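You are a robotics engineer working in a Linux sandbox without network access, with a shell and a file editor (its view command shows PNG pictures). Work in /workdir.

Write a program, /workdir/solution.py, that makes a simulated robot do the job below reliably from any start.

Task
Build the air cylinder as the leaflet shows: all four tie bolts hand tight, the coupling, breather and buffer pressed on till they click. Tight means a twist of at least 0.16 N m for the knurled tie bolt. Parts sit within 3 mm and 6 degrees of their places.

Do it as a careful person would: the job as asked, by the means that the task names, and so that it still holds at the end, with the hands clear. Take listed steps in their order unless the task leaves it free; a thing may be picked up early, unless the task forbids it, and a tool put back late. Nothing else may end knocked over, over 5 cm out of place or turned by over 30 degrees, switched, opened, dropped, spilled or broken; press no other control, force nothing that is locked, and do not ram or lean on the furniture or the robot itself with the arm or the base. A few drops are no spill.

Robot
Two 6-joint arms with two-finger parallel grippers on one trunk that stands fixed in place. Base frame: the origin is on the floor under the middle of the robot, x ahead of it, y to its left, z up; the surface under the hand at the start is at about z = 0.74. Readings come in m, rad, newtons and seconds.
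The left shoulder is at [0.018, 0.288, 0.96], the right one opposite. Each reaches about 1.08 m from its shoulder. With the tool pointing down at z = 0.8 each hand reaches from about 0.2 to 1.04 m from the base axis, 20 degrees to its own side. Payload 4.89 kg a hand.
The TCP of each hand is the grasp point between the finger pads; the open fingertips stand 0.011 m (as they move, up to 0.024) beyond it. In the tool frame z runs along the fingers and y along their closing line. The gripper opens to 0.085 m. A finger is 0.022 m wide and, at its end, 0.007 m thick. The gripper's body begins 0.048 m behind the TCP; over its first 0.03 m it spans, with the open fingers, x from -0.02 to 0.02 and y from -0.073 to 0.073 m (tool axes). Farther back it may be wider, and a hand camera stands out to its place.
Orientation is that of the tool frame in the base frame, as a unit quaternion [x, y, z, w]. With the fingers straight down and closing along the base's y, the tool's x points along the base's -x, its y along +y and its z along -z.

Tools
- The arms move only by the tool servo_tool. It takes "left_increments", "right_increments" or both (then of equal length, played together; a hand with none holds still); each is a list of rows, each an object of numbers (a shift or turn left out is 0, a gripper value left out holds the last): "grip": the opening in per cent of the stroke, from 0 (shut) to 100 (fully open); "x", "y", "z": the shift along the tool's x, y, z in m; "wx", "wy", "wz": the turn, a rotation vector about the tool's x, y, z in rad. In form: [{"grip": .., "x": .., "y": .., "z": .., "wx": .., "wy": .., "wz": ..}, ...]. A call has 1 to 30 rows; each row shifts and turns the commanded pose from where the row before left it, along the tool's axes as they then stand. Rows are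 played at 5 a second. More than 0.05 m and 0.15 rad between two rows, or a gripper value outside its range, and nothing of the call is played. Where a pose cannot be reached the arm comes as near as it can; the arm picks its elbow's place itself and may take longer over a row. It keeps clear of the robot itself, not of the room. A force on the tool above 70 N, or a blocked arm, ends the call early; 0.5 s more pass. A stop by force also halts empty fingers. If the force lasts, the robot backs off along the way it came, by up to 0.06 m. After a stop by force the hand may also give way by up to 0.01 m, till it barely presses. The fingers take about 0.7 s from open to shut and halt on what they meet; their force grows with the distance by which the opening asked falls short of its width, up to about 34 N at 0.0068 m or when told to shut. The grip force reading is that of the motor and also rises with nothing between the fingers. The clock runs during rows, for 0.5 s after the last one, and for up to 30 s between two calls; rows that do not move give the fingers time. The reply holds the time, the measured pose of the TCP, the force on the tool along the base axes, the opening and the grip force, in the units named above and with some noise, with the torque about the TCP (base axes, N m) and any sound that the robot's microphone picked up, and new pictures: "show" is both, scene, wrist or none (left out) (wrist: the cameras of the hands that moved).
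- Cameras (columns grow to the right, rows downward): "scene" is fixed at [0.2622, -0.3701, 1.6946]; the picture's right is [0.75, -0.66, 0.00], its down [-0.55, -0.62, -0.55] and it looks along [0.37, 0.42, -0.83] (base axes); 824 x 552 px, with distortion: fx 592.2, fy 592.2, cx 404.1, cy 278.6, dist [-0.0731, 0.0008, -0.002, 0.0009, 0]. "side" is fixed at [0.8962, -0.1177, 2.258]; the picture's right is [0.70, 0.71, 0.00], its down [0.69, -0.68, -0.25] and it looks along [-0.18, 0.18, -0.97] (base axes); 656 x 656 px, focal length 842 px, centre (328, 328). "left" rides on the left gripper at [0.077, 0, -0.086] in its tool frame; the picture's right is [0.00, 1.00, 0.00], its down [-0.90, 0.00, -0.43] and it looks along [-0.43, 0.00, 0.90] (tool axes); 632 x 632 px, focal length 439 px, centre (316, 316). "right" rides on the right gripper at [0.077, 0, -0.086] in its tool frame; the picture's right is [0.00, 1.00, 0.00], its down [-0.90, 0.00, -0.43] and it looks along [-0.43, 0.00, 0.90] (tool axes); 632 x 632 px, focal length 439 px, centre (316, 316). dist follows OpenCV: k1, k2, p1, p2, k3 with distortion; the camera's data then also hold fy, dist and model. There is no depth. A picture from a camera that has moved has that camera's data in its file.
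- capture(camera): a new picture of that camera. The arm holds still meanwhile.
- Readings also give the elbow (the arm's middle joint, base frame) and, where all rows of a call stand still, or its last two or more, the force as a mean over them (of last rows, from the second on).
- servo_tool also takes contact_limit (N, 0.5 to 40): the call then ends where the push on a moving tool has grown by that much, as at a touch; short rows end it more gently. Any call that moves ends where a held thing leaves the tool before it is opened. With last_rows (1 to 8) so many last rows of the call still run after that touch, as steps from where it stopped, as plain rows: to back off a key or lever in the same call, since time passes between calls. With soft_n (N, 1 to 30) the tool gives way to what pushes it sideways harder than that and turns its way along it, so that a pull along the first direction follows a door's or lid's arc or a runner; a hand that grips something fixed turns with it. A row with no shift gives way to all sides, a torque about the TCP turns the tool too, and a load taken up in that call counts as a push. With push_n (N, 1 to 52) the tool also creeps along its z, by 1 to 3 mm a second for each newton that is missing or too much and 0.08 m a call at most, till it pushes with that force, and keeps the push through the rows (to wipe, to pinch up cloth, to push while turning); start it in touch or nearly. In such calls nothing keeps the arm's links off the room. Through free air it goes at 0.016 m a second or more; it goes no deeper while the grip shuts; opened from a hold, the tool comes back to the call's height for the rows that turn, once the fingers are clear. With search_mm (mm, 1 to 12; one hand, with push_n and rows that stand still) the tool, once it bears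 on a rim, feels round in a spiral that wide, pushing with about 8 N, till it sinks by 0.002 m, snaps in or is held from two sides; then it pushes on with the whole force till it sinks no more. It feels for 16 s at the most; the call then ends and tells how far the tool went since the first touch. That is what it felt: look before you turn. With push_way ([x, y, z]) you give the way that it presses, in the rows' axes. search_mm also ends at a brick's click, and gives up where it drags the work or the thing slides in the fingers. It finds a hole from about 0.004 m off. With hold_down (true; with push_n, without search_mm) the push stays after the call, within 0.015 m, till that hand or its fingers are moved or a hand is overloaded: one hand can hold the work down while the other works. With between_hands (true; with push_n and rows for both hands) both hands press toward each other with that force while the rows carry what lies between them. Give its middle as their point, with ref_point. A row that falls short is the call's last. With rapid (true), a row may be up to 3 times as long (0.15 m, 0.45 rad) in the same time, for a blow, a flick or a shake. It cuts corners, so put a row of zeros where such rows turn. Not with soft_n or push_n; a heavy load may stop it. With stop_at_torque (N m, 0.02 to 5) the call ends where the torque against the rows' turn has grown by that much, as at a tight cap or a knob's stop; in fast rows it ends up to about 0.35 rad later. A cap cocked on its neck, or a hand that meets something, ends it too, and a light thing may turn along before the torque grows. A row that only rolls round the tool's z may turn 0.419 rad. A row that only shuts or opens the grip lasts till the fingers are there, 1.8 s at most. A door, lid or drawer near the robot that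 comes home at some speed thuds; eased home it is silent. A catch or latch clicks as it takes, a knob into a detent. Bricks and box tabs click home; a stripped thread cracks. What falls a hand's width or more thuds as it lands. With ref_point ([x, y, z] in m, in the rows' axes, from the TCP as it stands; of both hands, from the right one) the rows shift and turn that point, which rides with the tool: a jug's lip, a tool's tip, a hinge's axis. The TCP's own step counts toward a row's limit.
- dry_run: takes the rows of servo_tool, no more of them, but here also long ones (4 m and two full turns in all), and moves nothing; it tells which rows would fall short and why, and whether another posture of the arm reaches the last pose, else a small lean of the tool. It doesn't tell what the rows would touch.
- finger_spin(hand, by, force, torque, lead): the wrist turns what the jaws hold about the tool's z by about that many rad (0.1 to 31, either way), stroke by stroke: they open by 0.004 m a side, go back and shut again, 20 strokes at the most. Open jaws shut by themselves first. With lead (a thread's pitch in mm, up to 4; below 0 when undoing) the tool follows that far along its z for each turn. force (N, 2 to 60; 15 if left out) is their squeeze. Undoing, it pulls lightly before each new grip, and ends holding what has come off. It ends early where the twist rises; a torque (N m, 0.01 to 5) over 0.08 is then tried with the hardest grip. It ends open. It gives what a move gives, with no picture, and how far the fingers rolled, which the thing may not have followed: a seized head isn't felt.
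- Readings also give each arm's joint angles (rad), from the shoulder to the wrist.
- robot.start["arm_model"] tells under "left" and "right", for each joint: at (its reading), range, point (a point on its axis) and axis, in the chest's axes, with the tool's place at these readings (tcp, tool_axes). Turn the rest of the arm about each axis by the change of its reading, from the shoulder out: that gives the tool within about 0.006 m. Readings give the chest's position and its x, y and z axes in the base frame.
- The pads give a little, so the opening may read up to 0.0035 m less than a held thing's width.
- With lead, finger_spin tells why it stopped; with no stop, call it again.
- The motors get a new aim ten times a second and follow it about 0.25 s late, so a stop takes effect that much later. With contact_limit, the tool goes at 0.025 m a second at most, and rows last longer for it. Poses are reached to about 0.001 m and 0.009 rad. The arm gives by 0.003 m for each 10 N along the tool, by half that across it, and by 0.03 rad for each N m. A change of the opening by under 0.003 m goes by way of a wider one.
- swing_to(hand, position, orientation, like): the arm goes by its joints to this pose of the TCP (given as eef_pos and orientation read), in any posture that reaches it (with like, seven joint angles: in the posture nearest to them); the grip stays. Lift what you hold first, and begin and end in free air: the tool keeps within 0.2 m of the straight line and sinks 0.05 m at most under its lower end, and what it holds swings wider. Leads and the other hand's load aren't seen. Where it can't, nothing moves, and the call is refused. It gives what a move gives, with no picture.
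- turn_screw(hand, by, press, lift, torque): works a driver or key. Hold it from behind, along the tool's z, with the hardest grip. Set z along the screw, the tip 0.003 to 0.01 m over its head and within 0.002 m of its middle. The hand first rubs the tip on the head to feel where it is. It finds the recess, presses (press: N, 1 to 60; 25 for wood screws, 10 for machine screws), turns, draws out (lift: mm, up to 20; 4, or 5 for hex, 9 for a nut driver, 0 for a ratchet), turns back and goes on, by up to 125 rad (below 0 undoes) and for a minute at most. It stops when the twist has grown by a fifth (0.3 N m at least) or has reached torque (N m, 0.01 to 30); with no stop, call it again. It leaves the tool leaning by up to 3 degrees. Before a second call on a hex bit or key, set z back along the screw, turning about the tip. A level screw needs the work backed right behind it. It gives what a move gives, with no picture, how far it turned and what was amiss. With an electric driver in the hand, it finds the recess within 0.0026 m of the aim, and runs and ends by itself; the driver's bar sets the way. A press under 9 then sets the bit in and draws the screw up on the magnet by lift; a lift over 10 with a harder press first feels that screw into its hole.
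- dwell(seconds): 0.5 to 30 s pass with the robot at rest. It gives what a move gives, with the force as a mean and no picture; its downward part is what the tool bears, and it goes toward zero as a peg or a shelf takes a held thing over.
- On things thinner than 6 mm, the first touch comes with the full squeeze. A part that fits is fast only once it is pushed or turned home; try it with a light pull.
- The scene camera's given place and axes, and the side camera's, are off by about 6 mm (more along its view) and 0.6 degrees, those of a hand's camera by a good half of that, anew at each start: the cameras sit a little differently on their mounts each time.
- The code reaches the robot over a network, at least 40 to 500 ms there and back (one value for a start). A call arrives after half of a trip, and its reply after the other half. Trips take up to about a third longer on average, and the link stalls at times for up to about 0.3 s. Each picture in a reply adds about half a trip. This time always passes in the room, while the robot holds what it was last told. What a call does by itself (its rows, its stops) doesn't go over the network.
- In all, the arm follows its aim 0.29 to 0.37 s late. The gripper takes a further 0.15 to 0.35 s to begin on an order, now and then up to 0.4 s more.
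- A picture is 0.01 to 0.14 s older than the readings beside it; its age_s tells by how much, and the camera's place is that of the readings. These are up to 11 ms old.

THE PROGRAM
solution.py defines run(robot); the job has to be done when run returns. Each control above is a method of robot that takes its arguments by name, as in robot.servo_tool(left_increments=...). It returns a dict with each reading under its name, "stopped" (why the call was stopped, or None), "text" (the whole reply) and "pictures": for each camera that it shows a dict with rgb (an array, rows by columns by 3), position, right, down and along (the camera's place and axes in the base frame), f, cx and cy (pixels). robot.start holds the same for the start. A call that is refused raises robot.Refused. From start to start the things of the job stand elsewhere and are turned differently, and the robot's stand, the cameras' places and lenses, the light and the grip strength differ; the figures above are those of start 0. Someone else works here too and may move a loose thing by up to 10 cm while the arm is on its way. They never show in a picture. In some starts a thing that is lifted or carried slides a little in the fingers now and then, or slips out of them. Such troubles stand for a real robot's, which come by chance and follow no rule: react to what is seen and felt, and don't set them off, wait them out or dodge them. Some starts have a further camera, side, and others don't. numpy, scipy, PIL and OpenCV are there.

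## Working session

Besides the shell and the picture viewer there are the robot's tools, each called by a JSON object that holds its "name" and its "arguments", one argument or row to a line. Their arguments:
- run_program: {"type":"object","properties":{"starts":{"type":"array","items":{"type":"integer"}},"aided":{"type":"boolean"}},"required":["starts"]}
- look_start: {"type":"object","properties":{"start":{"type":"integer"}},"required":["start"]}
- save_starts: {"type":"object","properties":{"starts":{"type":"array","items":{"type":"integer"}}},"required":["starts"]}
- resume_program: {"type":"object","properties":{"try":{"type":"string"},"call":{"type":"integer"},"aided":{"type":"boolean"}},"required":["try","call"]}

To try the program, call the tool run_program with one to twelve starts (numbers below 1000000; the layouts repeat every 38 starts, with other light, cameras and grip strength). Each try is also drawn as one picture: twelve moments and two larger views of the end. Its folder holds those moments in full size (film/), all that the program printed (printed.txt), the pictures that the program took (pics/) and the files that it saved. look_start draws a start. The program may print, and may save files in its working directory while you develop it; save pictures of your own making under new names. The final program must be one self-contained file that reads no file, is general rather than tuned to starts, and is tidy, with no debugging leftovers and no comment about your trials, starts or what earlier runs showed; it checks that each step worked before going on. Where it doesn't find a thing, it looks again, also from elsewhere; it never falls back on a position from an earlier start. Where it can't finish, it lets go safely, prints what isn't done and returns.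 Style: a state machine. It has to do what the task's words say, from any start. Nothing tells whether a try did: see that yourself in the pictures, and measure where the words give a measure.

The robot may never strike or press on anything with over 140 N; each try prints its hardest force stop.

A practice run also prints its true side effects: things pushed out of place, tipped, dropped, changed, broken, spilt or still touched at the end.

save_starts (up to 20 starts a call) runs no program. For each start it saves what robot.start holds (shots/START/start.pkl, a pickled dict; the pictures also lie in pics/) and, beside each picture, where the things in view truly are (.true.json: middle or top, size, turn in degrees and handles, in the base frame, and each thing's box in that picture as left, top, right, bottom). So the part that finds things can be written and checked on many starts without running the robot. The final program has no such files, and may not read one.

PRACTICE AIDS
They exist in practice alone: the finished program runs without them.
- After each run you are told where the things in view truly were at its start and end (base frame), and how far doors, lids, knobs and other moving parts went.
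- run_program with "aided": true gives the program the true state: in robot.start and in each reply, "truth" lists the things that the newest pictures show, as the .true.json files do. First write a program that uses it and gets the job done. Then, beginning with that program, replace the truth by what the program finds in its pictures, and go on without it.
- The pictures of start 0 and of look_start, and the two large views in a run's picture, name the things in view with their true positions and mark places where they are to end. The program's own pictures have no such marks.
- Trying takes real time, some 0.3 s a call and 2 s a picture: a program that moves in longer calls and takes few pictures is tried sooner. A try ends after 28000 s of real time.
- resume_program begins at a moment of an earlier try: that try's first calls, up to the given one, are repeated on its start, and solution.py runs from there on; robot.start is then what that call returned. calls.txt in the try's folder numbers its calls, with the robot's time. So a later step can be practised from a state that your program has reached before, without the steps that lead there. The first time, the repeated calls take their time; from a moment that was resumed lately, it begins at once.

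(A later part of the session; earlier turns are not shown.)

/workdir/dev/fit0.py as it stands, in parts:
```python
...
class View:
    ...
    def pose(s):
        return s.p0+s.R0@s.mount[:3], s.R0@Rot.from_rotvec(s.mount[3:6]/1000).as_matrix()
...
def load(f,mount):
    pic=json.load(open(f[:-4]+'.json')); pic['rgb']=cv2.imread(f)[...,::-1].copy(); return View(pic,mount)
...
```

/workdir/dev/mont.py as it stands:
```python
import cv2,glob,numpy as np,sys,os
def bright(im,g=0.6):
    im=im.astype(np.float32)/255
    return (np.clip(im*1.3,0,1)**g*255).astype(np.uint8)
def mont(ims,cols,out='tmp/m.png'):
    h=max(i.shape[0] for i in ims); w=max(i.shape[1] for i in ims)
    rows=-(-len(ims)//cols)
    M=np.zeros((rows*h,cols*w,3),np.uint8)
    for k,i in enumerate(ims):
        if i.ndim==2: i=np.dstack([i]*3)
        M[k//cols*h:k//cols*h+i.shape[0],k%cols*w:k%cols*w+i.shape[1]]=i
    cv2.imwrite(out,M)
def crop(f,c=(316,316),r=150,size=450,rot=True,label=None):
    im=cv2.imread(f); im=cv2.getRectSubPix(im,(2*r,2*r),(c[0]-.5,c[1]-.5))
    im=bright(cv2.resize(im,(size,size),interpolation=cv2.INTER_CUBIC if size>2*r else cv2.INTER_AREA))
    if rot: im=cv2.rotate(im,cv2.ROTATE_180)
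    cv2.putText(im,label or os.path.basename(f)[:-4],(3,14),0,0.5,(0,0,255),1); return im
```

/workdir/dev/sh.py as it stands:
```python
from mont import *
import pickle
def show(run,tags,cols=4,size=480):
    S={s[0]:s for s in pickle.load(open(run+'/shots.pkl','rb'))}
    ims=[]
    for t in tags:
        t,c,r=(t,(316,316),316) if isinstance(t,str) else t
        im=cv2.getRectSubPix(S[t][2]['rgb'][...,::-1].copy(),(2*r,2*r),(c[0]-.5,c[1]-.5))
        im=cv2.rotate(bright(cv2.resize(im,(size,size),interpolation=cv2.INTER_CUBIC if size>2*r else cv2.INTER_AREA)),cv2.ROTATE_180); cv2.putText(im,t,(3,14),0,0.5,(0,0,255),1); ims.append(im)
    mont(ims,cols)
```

View /workdir/tmp/m.png

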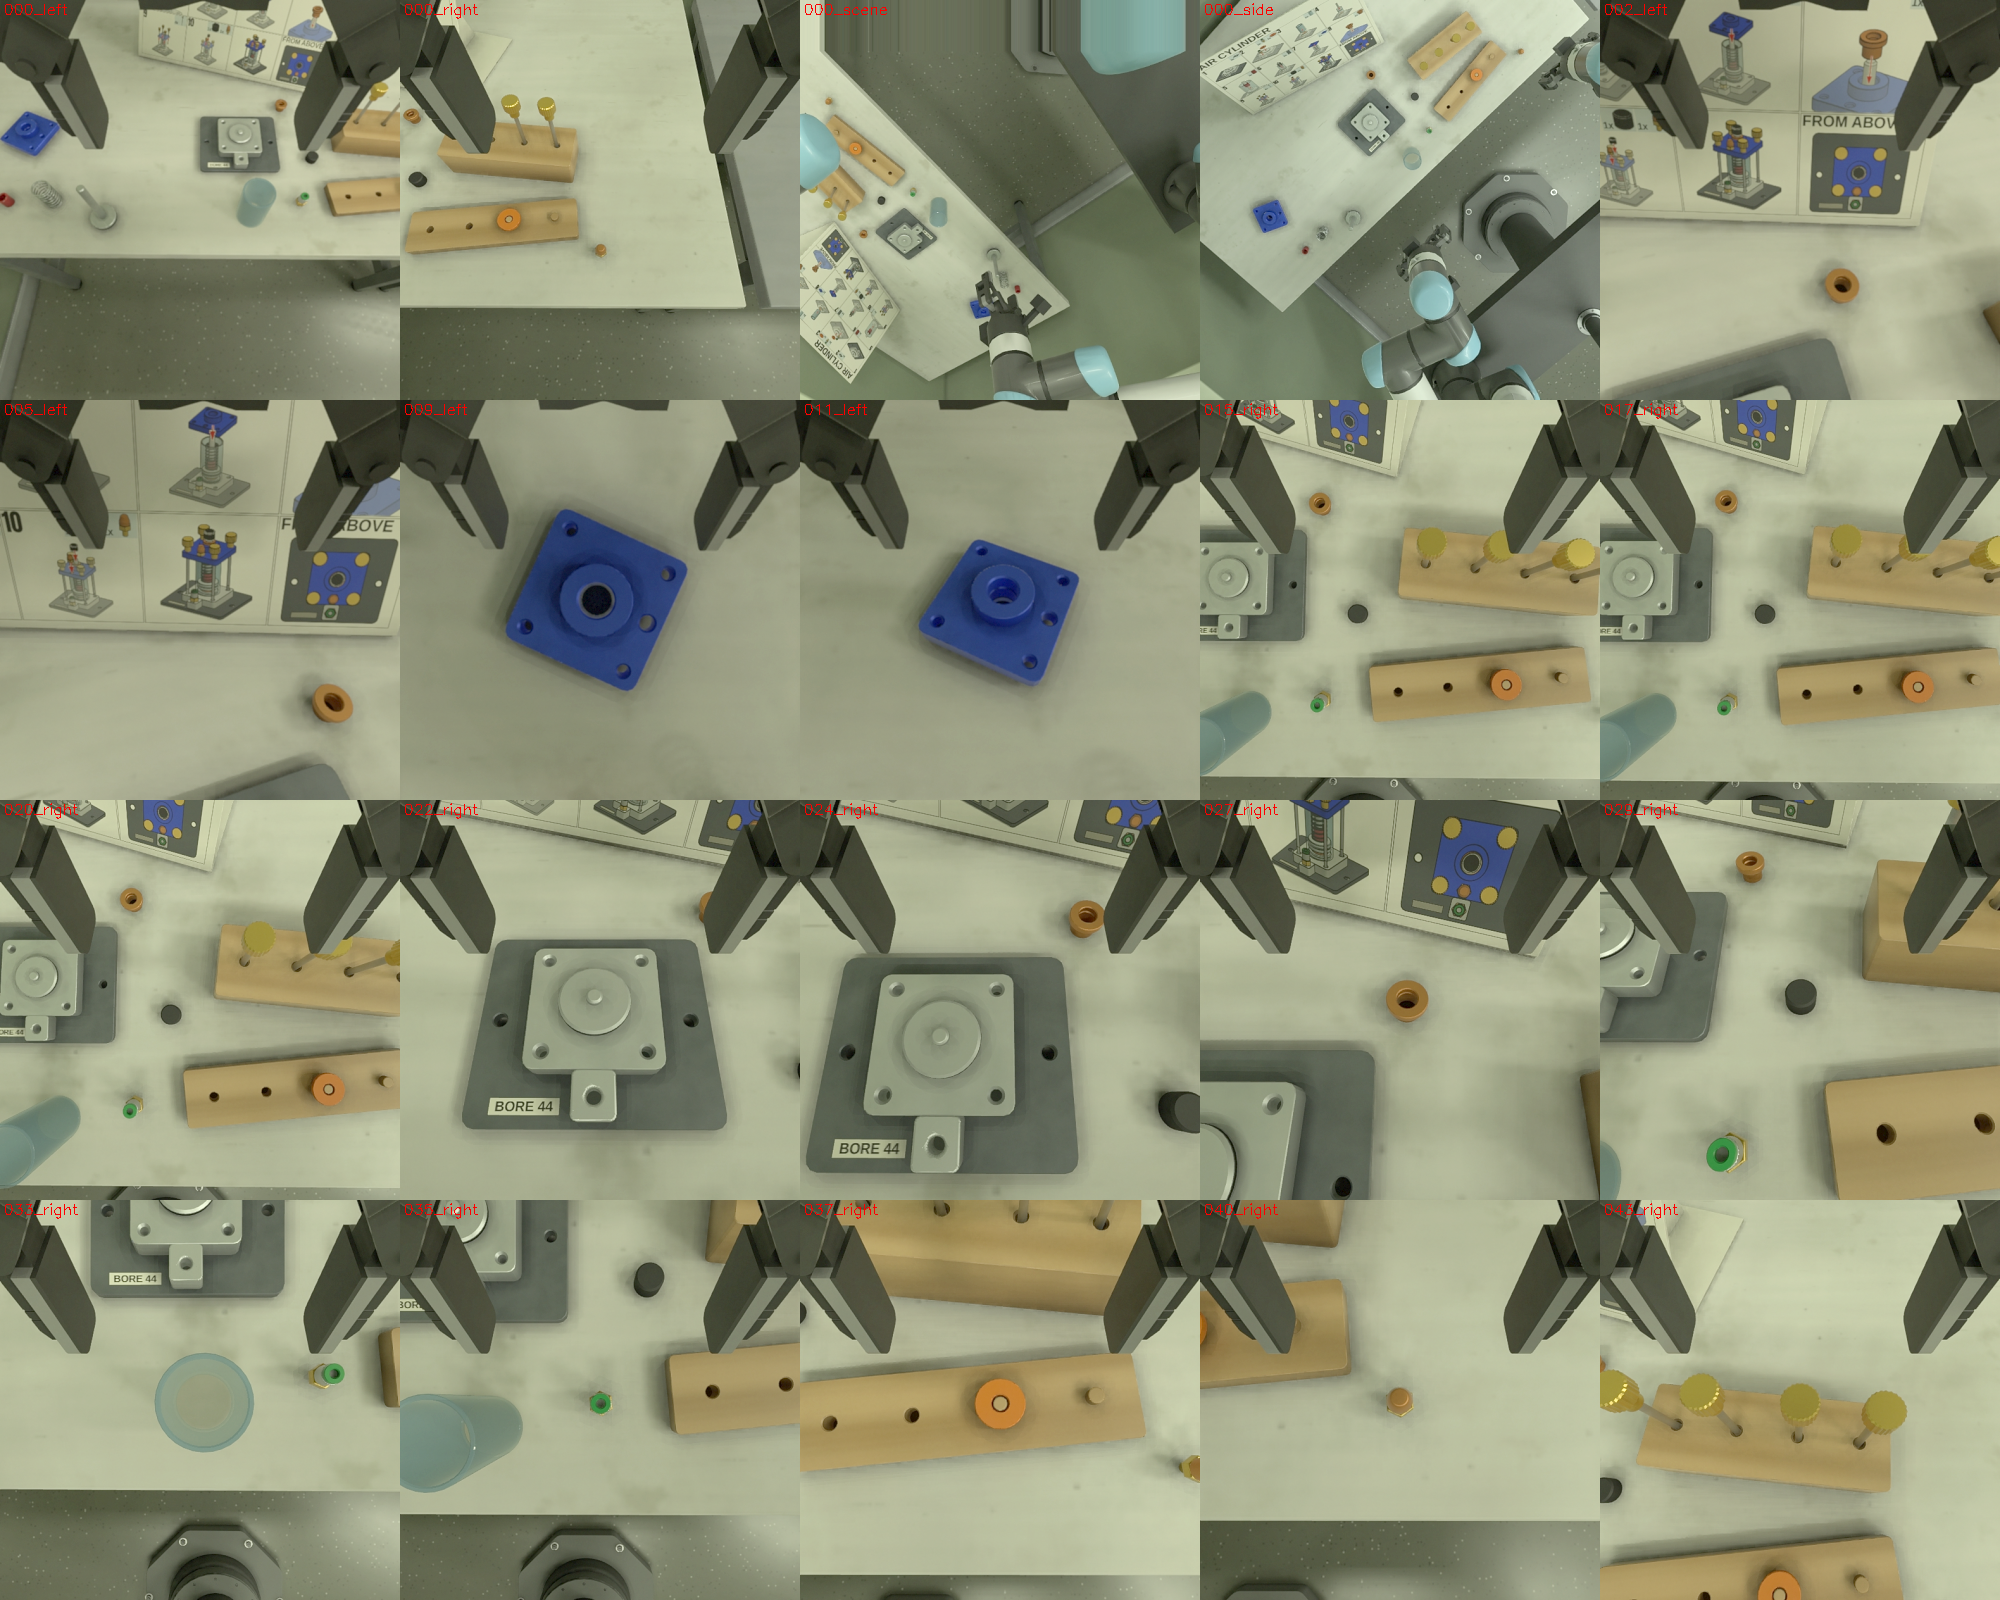

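```bash
cd /workdir; python -c "
import sys; sys.path.insert(0,'dev')
from mont import *
ims=[]
for s in range(0,28):
  for h in (['left','right'][s%2],):
    im=cv2.rotate(cv2.resize(cv2.imread(f'shots/{s}/pics/000_{h}.png'),(280,280),interpolation=cv2.INTER_AREA),cv2.ROTATE_180); cv2.putText(im,f'{s}{h[0]}',(3,14),0,0.5,(0,0,255),1); ims.append(im)
mont(ims,7)
"
```

```text
(no output)
```

View /workdir/tmp/m.png

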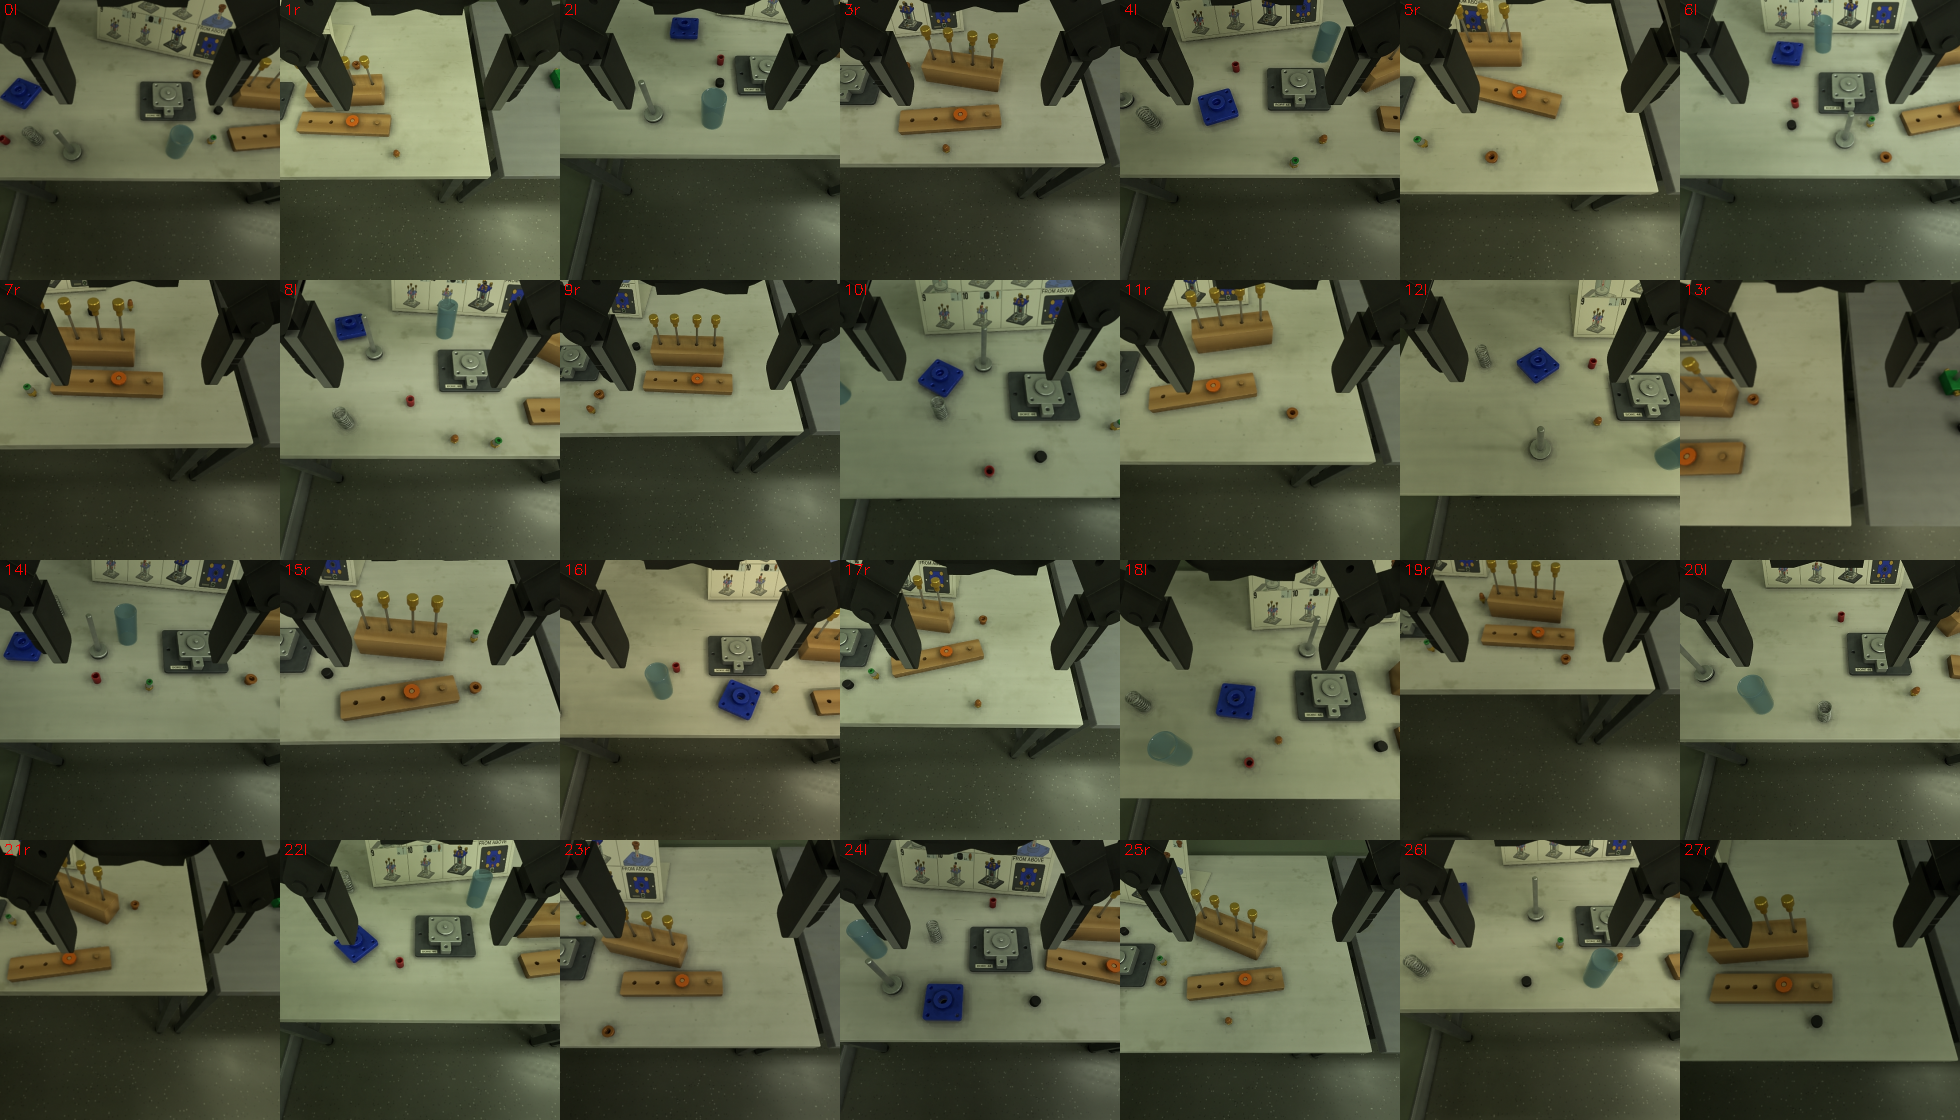

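```bash
cd /workdir; python -c "
import pickle
s=pickle.load(open('shots/0/start.pkl','rb'))
print(s.keys())
import json; print(json.dumps(s['arm_model']['left']))
print({k:v for k,v in s['pictures']['left'].items() if k!='rgb'})
"
python - <<'E'
import json,glob
for s in range(28):
    T={}
    for f in glob.glob(f'/workdir/shots/{s}/pics/*.true.json'):
        for t in json.load(open(f))['things']: T[t['name']]=t
    print(s,*[(n.split()[-1],[round(c*1000) for c in T[n]['centre'][:2]],int(T[n]['yaw'])) for n in ('cylinder base','leaflet','cylinder head','bolt stand') if n in T])
E
```

```text
dict_keys(['stopped', 'text', 't', 'left_eef_pos', 'left_orientation', 'left_wrist_force', 'left_wrist_torque', 'left_finger_gap', 'left_finger_force', 'left_joint angles', 'left_elbow', 'right_eef_pos', 'right_orientation', 'right_wrist_force', 'right_wrist_torque', 'right_finger_gap', 'right_finger_force', 'right_joint angles', 'right_elbow', 'chest position', 'chest axes', 'pictures', 'arm_model'])
{"at": [0.30631, 0.14678, 0.0, 1.51983, 1.66696, 1.57062, 0.30613], "range": [[-2.96706, 2.96706], [-1.65806, 1.95477], [0.0, 0.0], [0.03491, 2.86234], [-1.15192, 4.76475], [-2.96706, 2.96706], [-3.05433, 3.05433]], "point": [[0.06, 0.42, 0.0], [0.0184, 0.2884, 0.0], [0.0184, 0.2884, 0.0], [0.1172, 0.3946, 0.4204], [0.4892, 0.2769, 0.3829], [0.4509, 0.1558, 0.3829], [0.5463, 0.1256, 0.2829]], "axis": [[0.0, 0.0, -1.0], [0.3016, 0.9534, 0.0], [0.0, 0.0, 0.0], [0.3016, 0.9534, 0.0], [-0.3016, -0.9534, 0.0], [0.9534, -0.3016, 0.0003], [-0.0002, 0.0003, 1.0]], "slides": [false, false, false, false, false, false, false], "tcp": [0.5463, 0.1256, 0.1409], "tool_axes": [[-1.0, 0.0002, -0.0002], [0.0002, 1.0, -0.0003], [0.0002, -0.0003, -1.0]]}
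{'position': array([0.4701, 0.1253, 1.1873]), 'right': array([5.e-04, 1.e+00, 7.e-04]), 'down': array([ 9.025e-01, -8.000e-04,  4.308e-01]), 'along': array([ 4.308e-01,  3.000e-04, -9.025e-01]), 'f': 439.1, 'cx': 316.0, 'cy': 316.0, 'age_s': 0.047}
0 ('head', [817, 457], -24) ('stand', [809, -237], -96)
1 ('base', [850, 0], -90) ('head', [932, 155], -175)
2 ('base', [850, -100], -90) ('head', [1025, 115], -93)
3 ('base', [850, 100], -90) ('head', [947, 454], -153)
4 ('base', [800, 0], -90) ('head', [741, 192], 20)
5 ('head', [903, 335], 148)
6 ('base', [800, 50], -90) ('head', [935, 213], 83)
7 ('head', [769, 389], 22) ('stand', [808, -289], -92)
8 ('base', [800, 0], -90) ('head', [949, 318], 16)
9 ('head', [1100, 273], 89)
10 ('base', [850, 100], -90) ('head', [896, 335], -121)
11 ('base', [800, 50], -90) ('head', [967, 224], -139)
12 ('head', [887, 352], -51) ('stand', [860, -203], -58)
13 ('head', [953, 493], -42) ('stand', [824, -78], -92)
14 ('base', [800, -100], -90) ('head', [809, 313], -4)
15 ('head', [779, 128], -70) ('stand', [811, -343], -97)
16 ('base', [800, 50], -90) ('head', [664, 53], -26)
17 ('base', [800, -100], -90) ('head', [649, 365], -92)
18 ('base', [800, 100], -90) ('head', [780, 313], -96)
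19 ('base', [850, -100], -90) ('head', [907, 189], -175)
20 ('base', [800, -100], -90) ('head', [875, 303], -45)
21 ('head', [821, 233], 93)
22 ('base', [800, 0], -90) ('head', [769, 221], -43)
23 ('head', [813, 482], -24) ('stand', [829, -175], -105)
24 ('base', [800, 200], -90) ('head', [658, 326], 179)
25 ('base', [800, 50], -90) ('head', [767, 379], 71)
26 ('base', [800, 0], -90) ('head', [906, 413], -171)
27 ('head', [879, 361], 105) ('stand', [869, -198], -85)
```

```bash
cd /workdir; python -c "
import sys; sys.path.insert(0,'dev')
from sh import *
show('runs/007_start0',[('spring_over',(316,380),130),('spring_at',(316,380),160),('spring_hover',(316,380),160),('spring_obs',(316,200),200),('piston_over',(316,350),200),('piston_hover',(316,350),200),('piston_obs',(316,220),220),('spring_doneobs',(316,330),150)],4,480)
"
```

```text
(no output)
```

View /workdir/tmp/m.png

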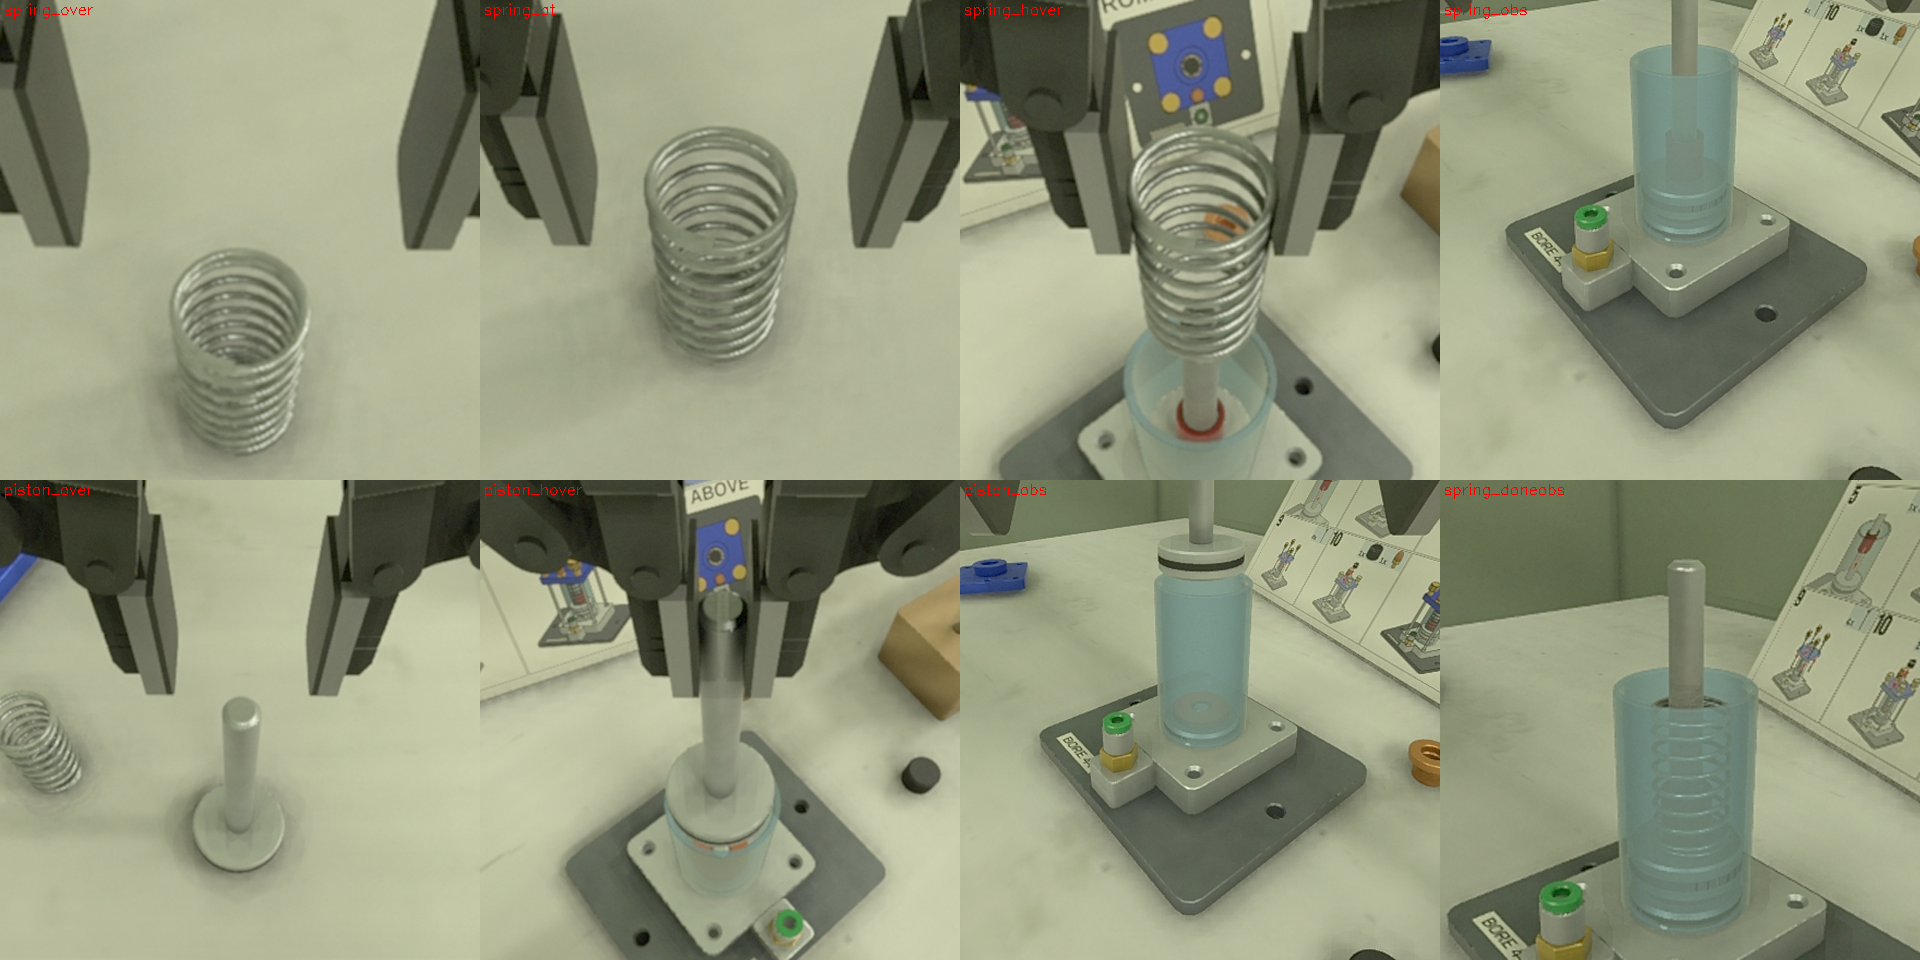

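```bash
mkdir -p /workdir/src; cd /workdir/src
cat > a_geometry.py <<'E'
"""Builds the air cylinder with two arms and their hand cameras.

Lengths are in mm and angles in degrees. A frame is a 4 x 4 matrix. A hand's pose is
(x, y, z, azimuth, tilt, roll): with all angles zero the fingers point down and the camera
is on the robot's side; tilt turns about the closing line and takes the camera under the hand.
"""
import itertools
from dataclasses import dataclass

import cv2
import numpy as np
from numpy.linalg import inv, norm
from scipy.optimize import least_squares
from scipy.spatial import ConvexHull
from scipy.spatial.transform import Rotation

TABLE = 740.0
UP = np.array([0.0, 0.0, 1.0])
FINGERS_DOWN = np.diag([-1.0, 1.0, -1.0])
STROKE = 85.0


class Trouble(Exception):
    """A step did not work out."""


# ---------------------------------------------------------------- frames

def frame(at=(0, 0, 0), turn=(0, 0, 0)):
    """A frame from a place and either a rotation vector or a rotation matrix."""
    result = np.eye(4)
    result[:3, :3] = turn if np.ndim(turn) == 2 else Rotation.from_rotvec(turn, degrees=True).as_matrix()
    result[:3, 3] = at
    return result


def apply(transform, points):
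    return np.asarray(points, float) @ transform[:3, :3].T + transform[:3, 3]


def wrap(angle):
    return (angle + 180.0) % 360.0 - 180.0


def bearing(vector):
    return np.degrees(np.arctan2(vector[..., 1], vector[..., 0]))


def lean(transform):
    """The angle between a frame's z axis and the vertical."""
    return np.degrees(np.arccos(np.clip(transform[2, 2], -1, 1)))


def tool_frame(poses):
    """The frame of a hand's pose, or the frames of an array of poses."""
    poses = np.asarray(poses, float)
    turns = Rotation.from_euler('ZYX', poses.reshape(-1, 6)[:, 3:] * (1, -1, 1), degrees=True)
    frames = np.zeros((*poses.shape[:-1], 4, 4))
    frames[..., :3, :3] = (turns.as_matrix() @ FINGERS_DOWN).reshape(*poses.shape[:-1], 3, 3)
    frames[..., :3, 3] = poses[..., :3]
    frames[..., 3, 3] = 1
    return frames


def tool_pose(transform, near_azimuth):
    """The hand's pose for a frame, with the azimuth nearest to the given one."""
    azimuth, pitch, roll = Rotation.from_matrix(transform[:3, :3] @ FINGERS_DOWN).as_euler('ZYX', degrees=True)
    return np.array([*transform[:3, 3], near_azimuth + wrap(azimuth - near_azimuth), -pitch, roll])


def raised(pose, height):
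    return pose + np.array([0, 0, height, 0, 0, 0])


E
cat > d_arm.py <<'E'
# ---------------------------------------------------------------- arms

class Arm:
    """One arm: its readings, its commanded pose and its moves."""

    UPPER, FORE, SIDESTEP, WRIST, HAND = 425.0, 392.0, 134.0, 100.0, 242.0
    MM_PER_DEGREE = 5.3
    EASING = (10, 4, 2, 1, 1, 0.5, 0.5)

    def __init__(self, robot, side):
        self.robot, self.side = robot, side
        self.sign = 1 if side == 'left' else -1
        start = robot.start
        joint = np.array(start['arm_model'][side]['point'][0]) @ np.array(start['chest axes'])
        self.shoulder = 1000 * (joint + start['chest position'])
        self.aim = np.zeros(6)
        self.read(start)
        self.aim = self.pose.copy()
        self.nominal_mount = inv(self.frame) @ camera_frame(start['pictures'][side])
        self.mount = self.nominal_mount.copy()
        self.held = None
        self.in_hand = np.eye(4)

    def read(self, reply):
        turn = Rotation.from_quat(reply[f'{self.side}_orientation']).as_matrix()
        self.frame = frame(1000 * np.array(reply[f'{self.side}_eef_pos']), turn)
        self.pose = tool_pose(self.frame, self.aim[3])
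        self.gap = 1000 * reply[f'{self.side}_finger_gap']
        self.force = np.array(reply.get(f'{self.side}_mean force', reply[f'{self.side}_wrist_force']))
        self.twist = -reply[f'{self.side}_wrist_torque'][2]
        self.heard = str(reply.get('heard', ''))

    def reaches(self, poses, spare=3.0):
        """Tells for each pose whether the arm gets there with its elbow up and its wrist in range."""
        poses = np.asarray(poses, float)
        frames = tool_frame(poses)
        along = frames[..., :3, 2]
        wrist = poses[..., :3] - self.HAND * along - self.shoulder
        radius = np.maximum(norm(wrist[..., :2], axis=-1), self.SIDESTEP)
        pan = np.radians(bearing(wrist)) + self.sign * np.arcsin(self.SIDESTEP / radius)
        across = np.stack([-np.sin(pan), np.cos(pan), 0 * pan], axis=-1)
        link = np.cross(along, across)
        link /= norm(link, axis=-1, keepdims=True)
        span = norm(wrist - self.WRIST * link + self.sign * self.SIDESTEP * across, axis=-1)
        return ((span < self.UPPER + self.FORE - 2 - spare) & (radius > 330)
                & (np.abs(poses[..., 3] - np.degrees(pan)) < 170 - spare))

    def servo(self, rows, **options):
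        reply = self.robot.servo_tool(**{f'{self.side}_increments': rows}, **options)
        self.read(reply)
        return reply

    @classmethod
    def between(cls, waypoints, step, ease=False):
        """Poses along a path, about a step apart and closer together at the end if eased."""
        poses = [waypoints[0]]
        for index, (start, end) in enumerate(zip(waypoints, waypoints[1:]), 2):
            length = max(norm((end - start)[:3]), cls.MM_PER_DEGREE * norm((end - start)[3:]), 1e-6)
            tail = [s for s in cls.EASING if s < step] if ease and index == len(waypoints) else []
            while sum(tail) >= length:
                tail.pop(0)
            count = int(np.ceil((length - sum(tail)) / step))
            steps = [(length - sum(tail)) / count] * count + tail
            poses += [start + (end - start) * done / length for done in np.cumsum(steps)]
        return np.array(poses)

    def play(self, poses, **options):
        """Goes through poses that begin with the commanded one. False if the move ended early."""
        frames = tool_frame(poses)
        moves = inv(frames[:-1]) @ frames[1:]
        values = np.hstack([moves[:, :3, 3] / 1000, Rotation.from_matrix(moves[:, :3, :3]).as_rotvec()])
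        rows = [dict(zip(('x', 'y', 'z', 'wx', 'wy', 'wz'), row)) for row in values.round(7).tolist()]
        for chunk in np.array_split(np.arange(len(rows)), -(-len(rows) // 30)):
            reply = self.servo([rows[i] for i in chunk], **options)
            self.aim = poses[chunk[-1] + 1].copy()
            if reply['stopped'] or 'out of reach' in reply['text']:
                passed = np.arange(chunk[0], chunk[-1] + 2)
                miss = norm((frames[passed] - self.frame) * (100, 100, 100, 1), axis=(1, 2))
                self.pose = tool_pose(self.frame, poses[passed[miss.argmin()], 3])
                self.aim = self.pose.copy()
                return False
            self.pose = tool_pose(self.frame, self.aim[3])
        return True

    def move(self, *waypoints, step=40.0, ease=True, **options):
        """Goes along straight lines. The commanded pose is kept in step with the measured one."""
        poses = self.between([self.aim, *map(np.array, waypoints)], step, ease)
        arrived = self.play(poses, **options)
        if ease and len(poses) > 10 and norm(self.force) < 3.5:
            self.aim += 0.5 * (self.pose - self.aim)
        return arrived

    def grip(self, gap):
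        self.servo([{'grip': float(np.clip(100 * gap / STROKE, 0, 100))}, {}, {}])

    def push(self, force, rows=8, **options):
        """Presses straight down with a force."""
        self.servo([{}] * rows, push_n=force, push_way=(-self.frame[2, :3]).tolist(), **options)
        self.aim = self.pose.copy()


def camera_frame(picture):
    axes = Rotation.from_matrix(np.array([picture['right'], picture['down'], picture['along']]).T)
    return frame(1000 * np.array(picture['position']), axes.as_matrix())


E
cd /workdir
cat > dev/collect1.py <<'E'
import pickle
def run(robot):
    arms=[Arm(robot,s) for s in ('left','right')]
    log=[]; T={}
    def shot(a,tag):
        r=robot.capture(camera=a.side); log.append((tag,a.side,r))
        for t in r['truth']: T[t['name']]=t
    def look(a,t,d,el,az):
        p=np.array([0,0,0,az,64.5-el,0.]); c=tool_frame(p)@a.mount
        p[:3]=t-c[:3,2]*d-c[:3,3]; return p
    park=lambda a: a.move([520,a.sign*400,1040,0,0,0],ease=False)
    park(arms[1])
    for a in arms:
        for x,y,t in [(660,100,-10),(660,320,-10),(660,540,-10),(850,540,5),(850,320,5),(850,100,5)]:
            p=[x,a.sign*y,1040,0,t,0]
            ok=a.move(p,ease=False); shot(a,'survey')
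            if not ok: print('short',p,a.reaches(p))
        park(a)
    C=np.array([*T['cylinder base']['centre'][:2],0.76])*1000
    for a in arms:
        b=bearing(C-a.shoulder)
        for az,el,d in [(-80,55,250),(0,42,290),(0,88,250),(80,55,250)]:
            c=[(abs(da)/2+abs(de),look(a,C,d,el+de,b+az+da)) for da in range(-60,61,10) for de in range(-30,1,5)]
            c=[x for x in c if a.reaches(x[1]) and x[1][2]>890]
            if not c: print('none',az,el); continue
            p=min(c,key=lambda x:x[0])[1]; p[2]=max(p[2],905)
            ok=a.move(p); shot(a,'cal')
            if not ok: print('short',p)
        park(a)
    pickle.dump((robot.start,log),open('data.pkl','wb'))
E
cat src/a_geometry.py src/d_arm.py dev/collect1.py > solution.py
```

```text
(no output)
```

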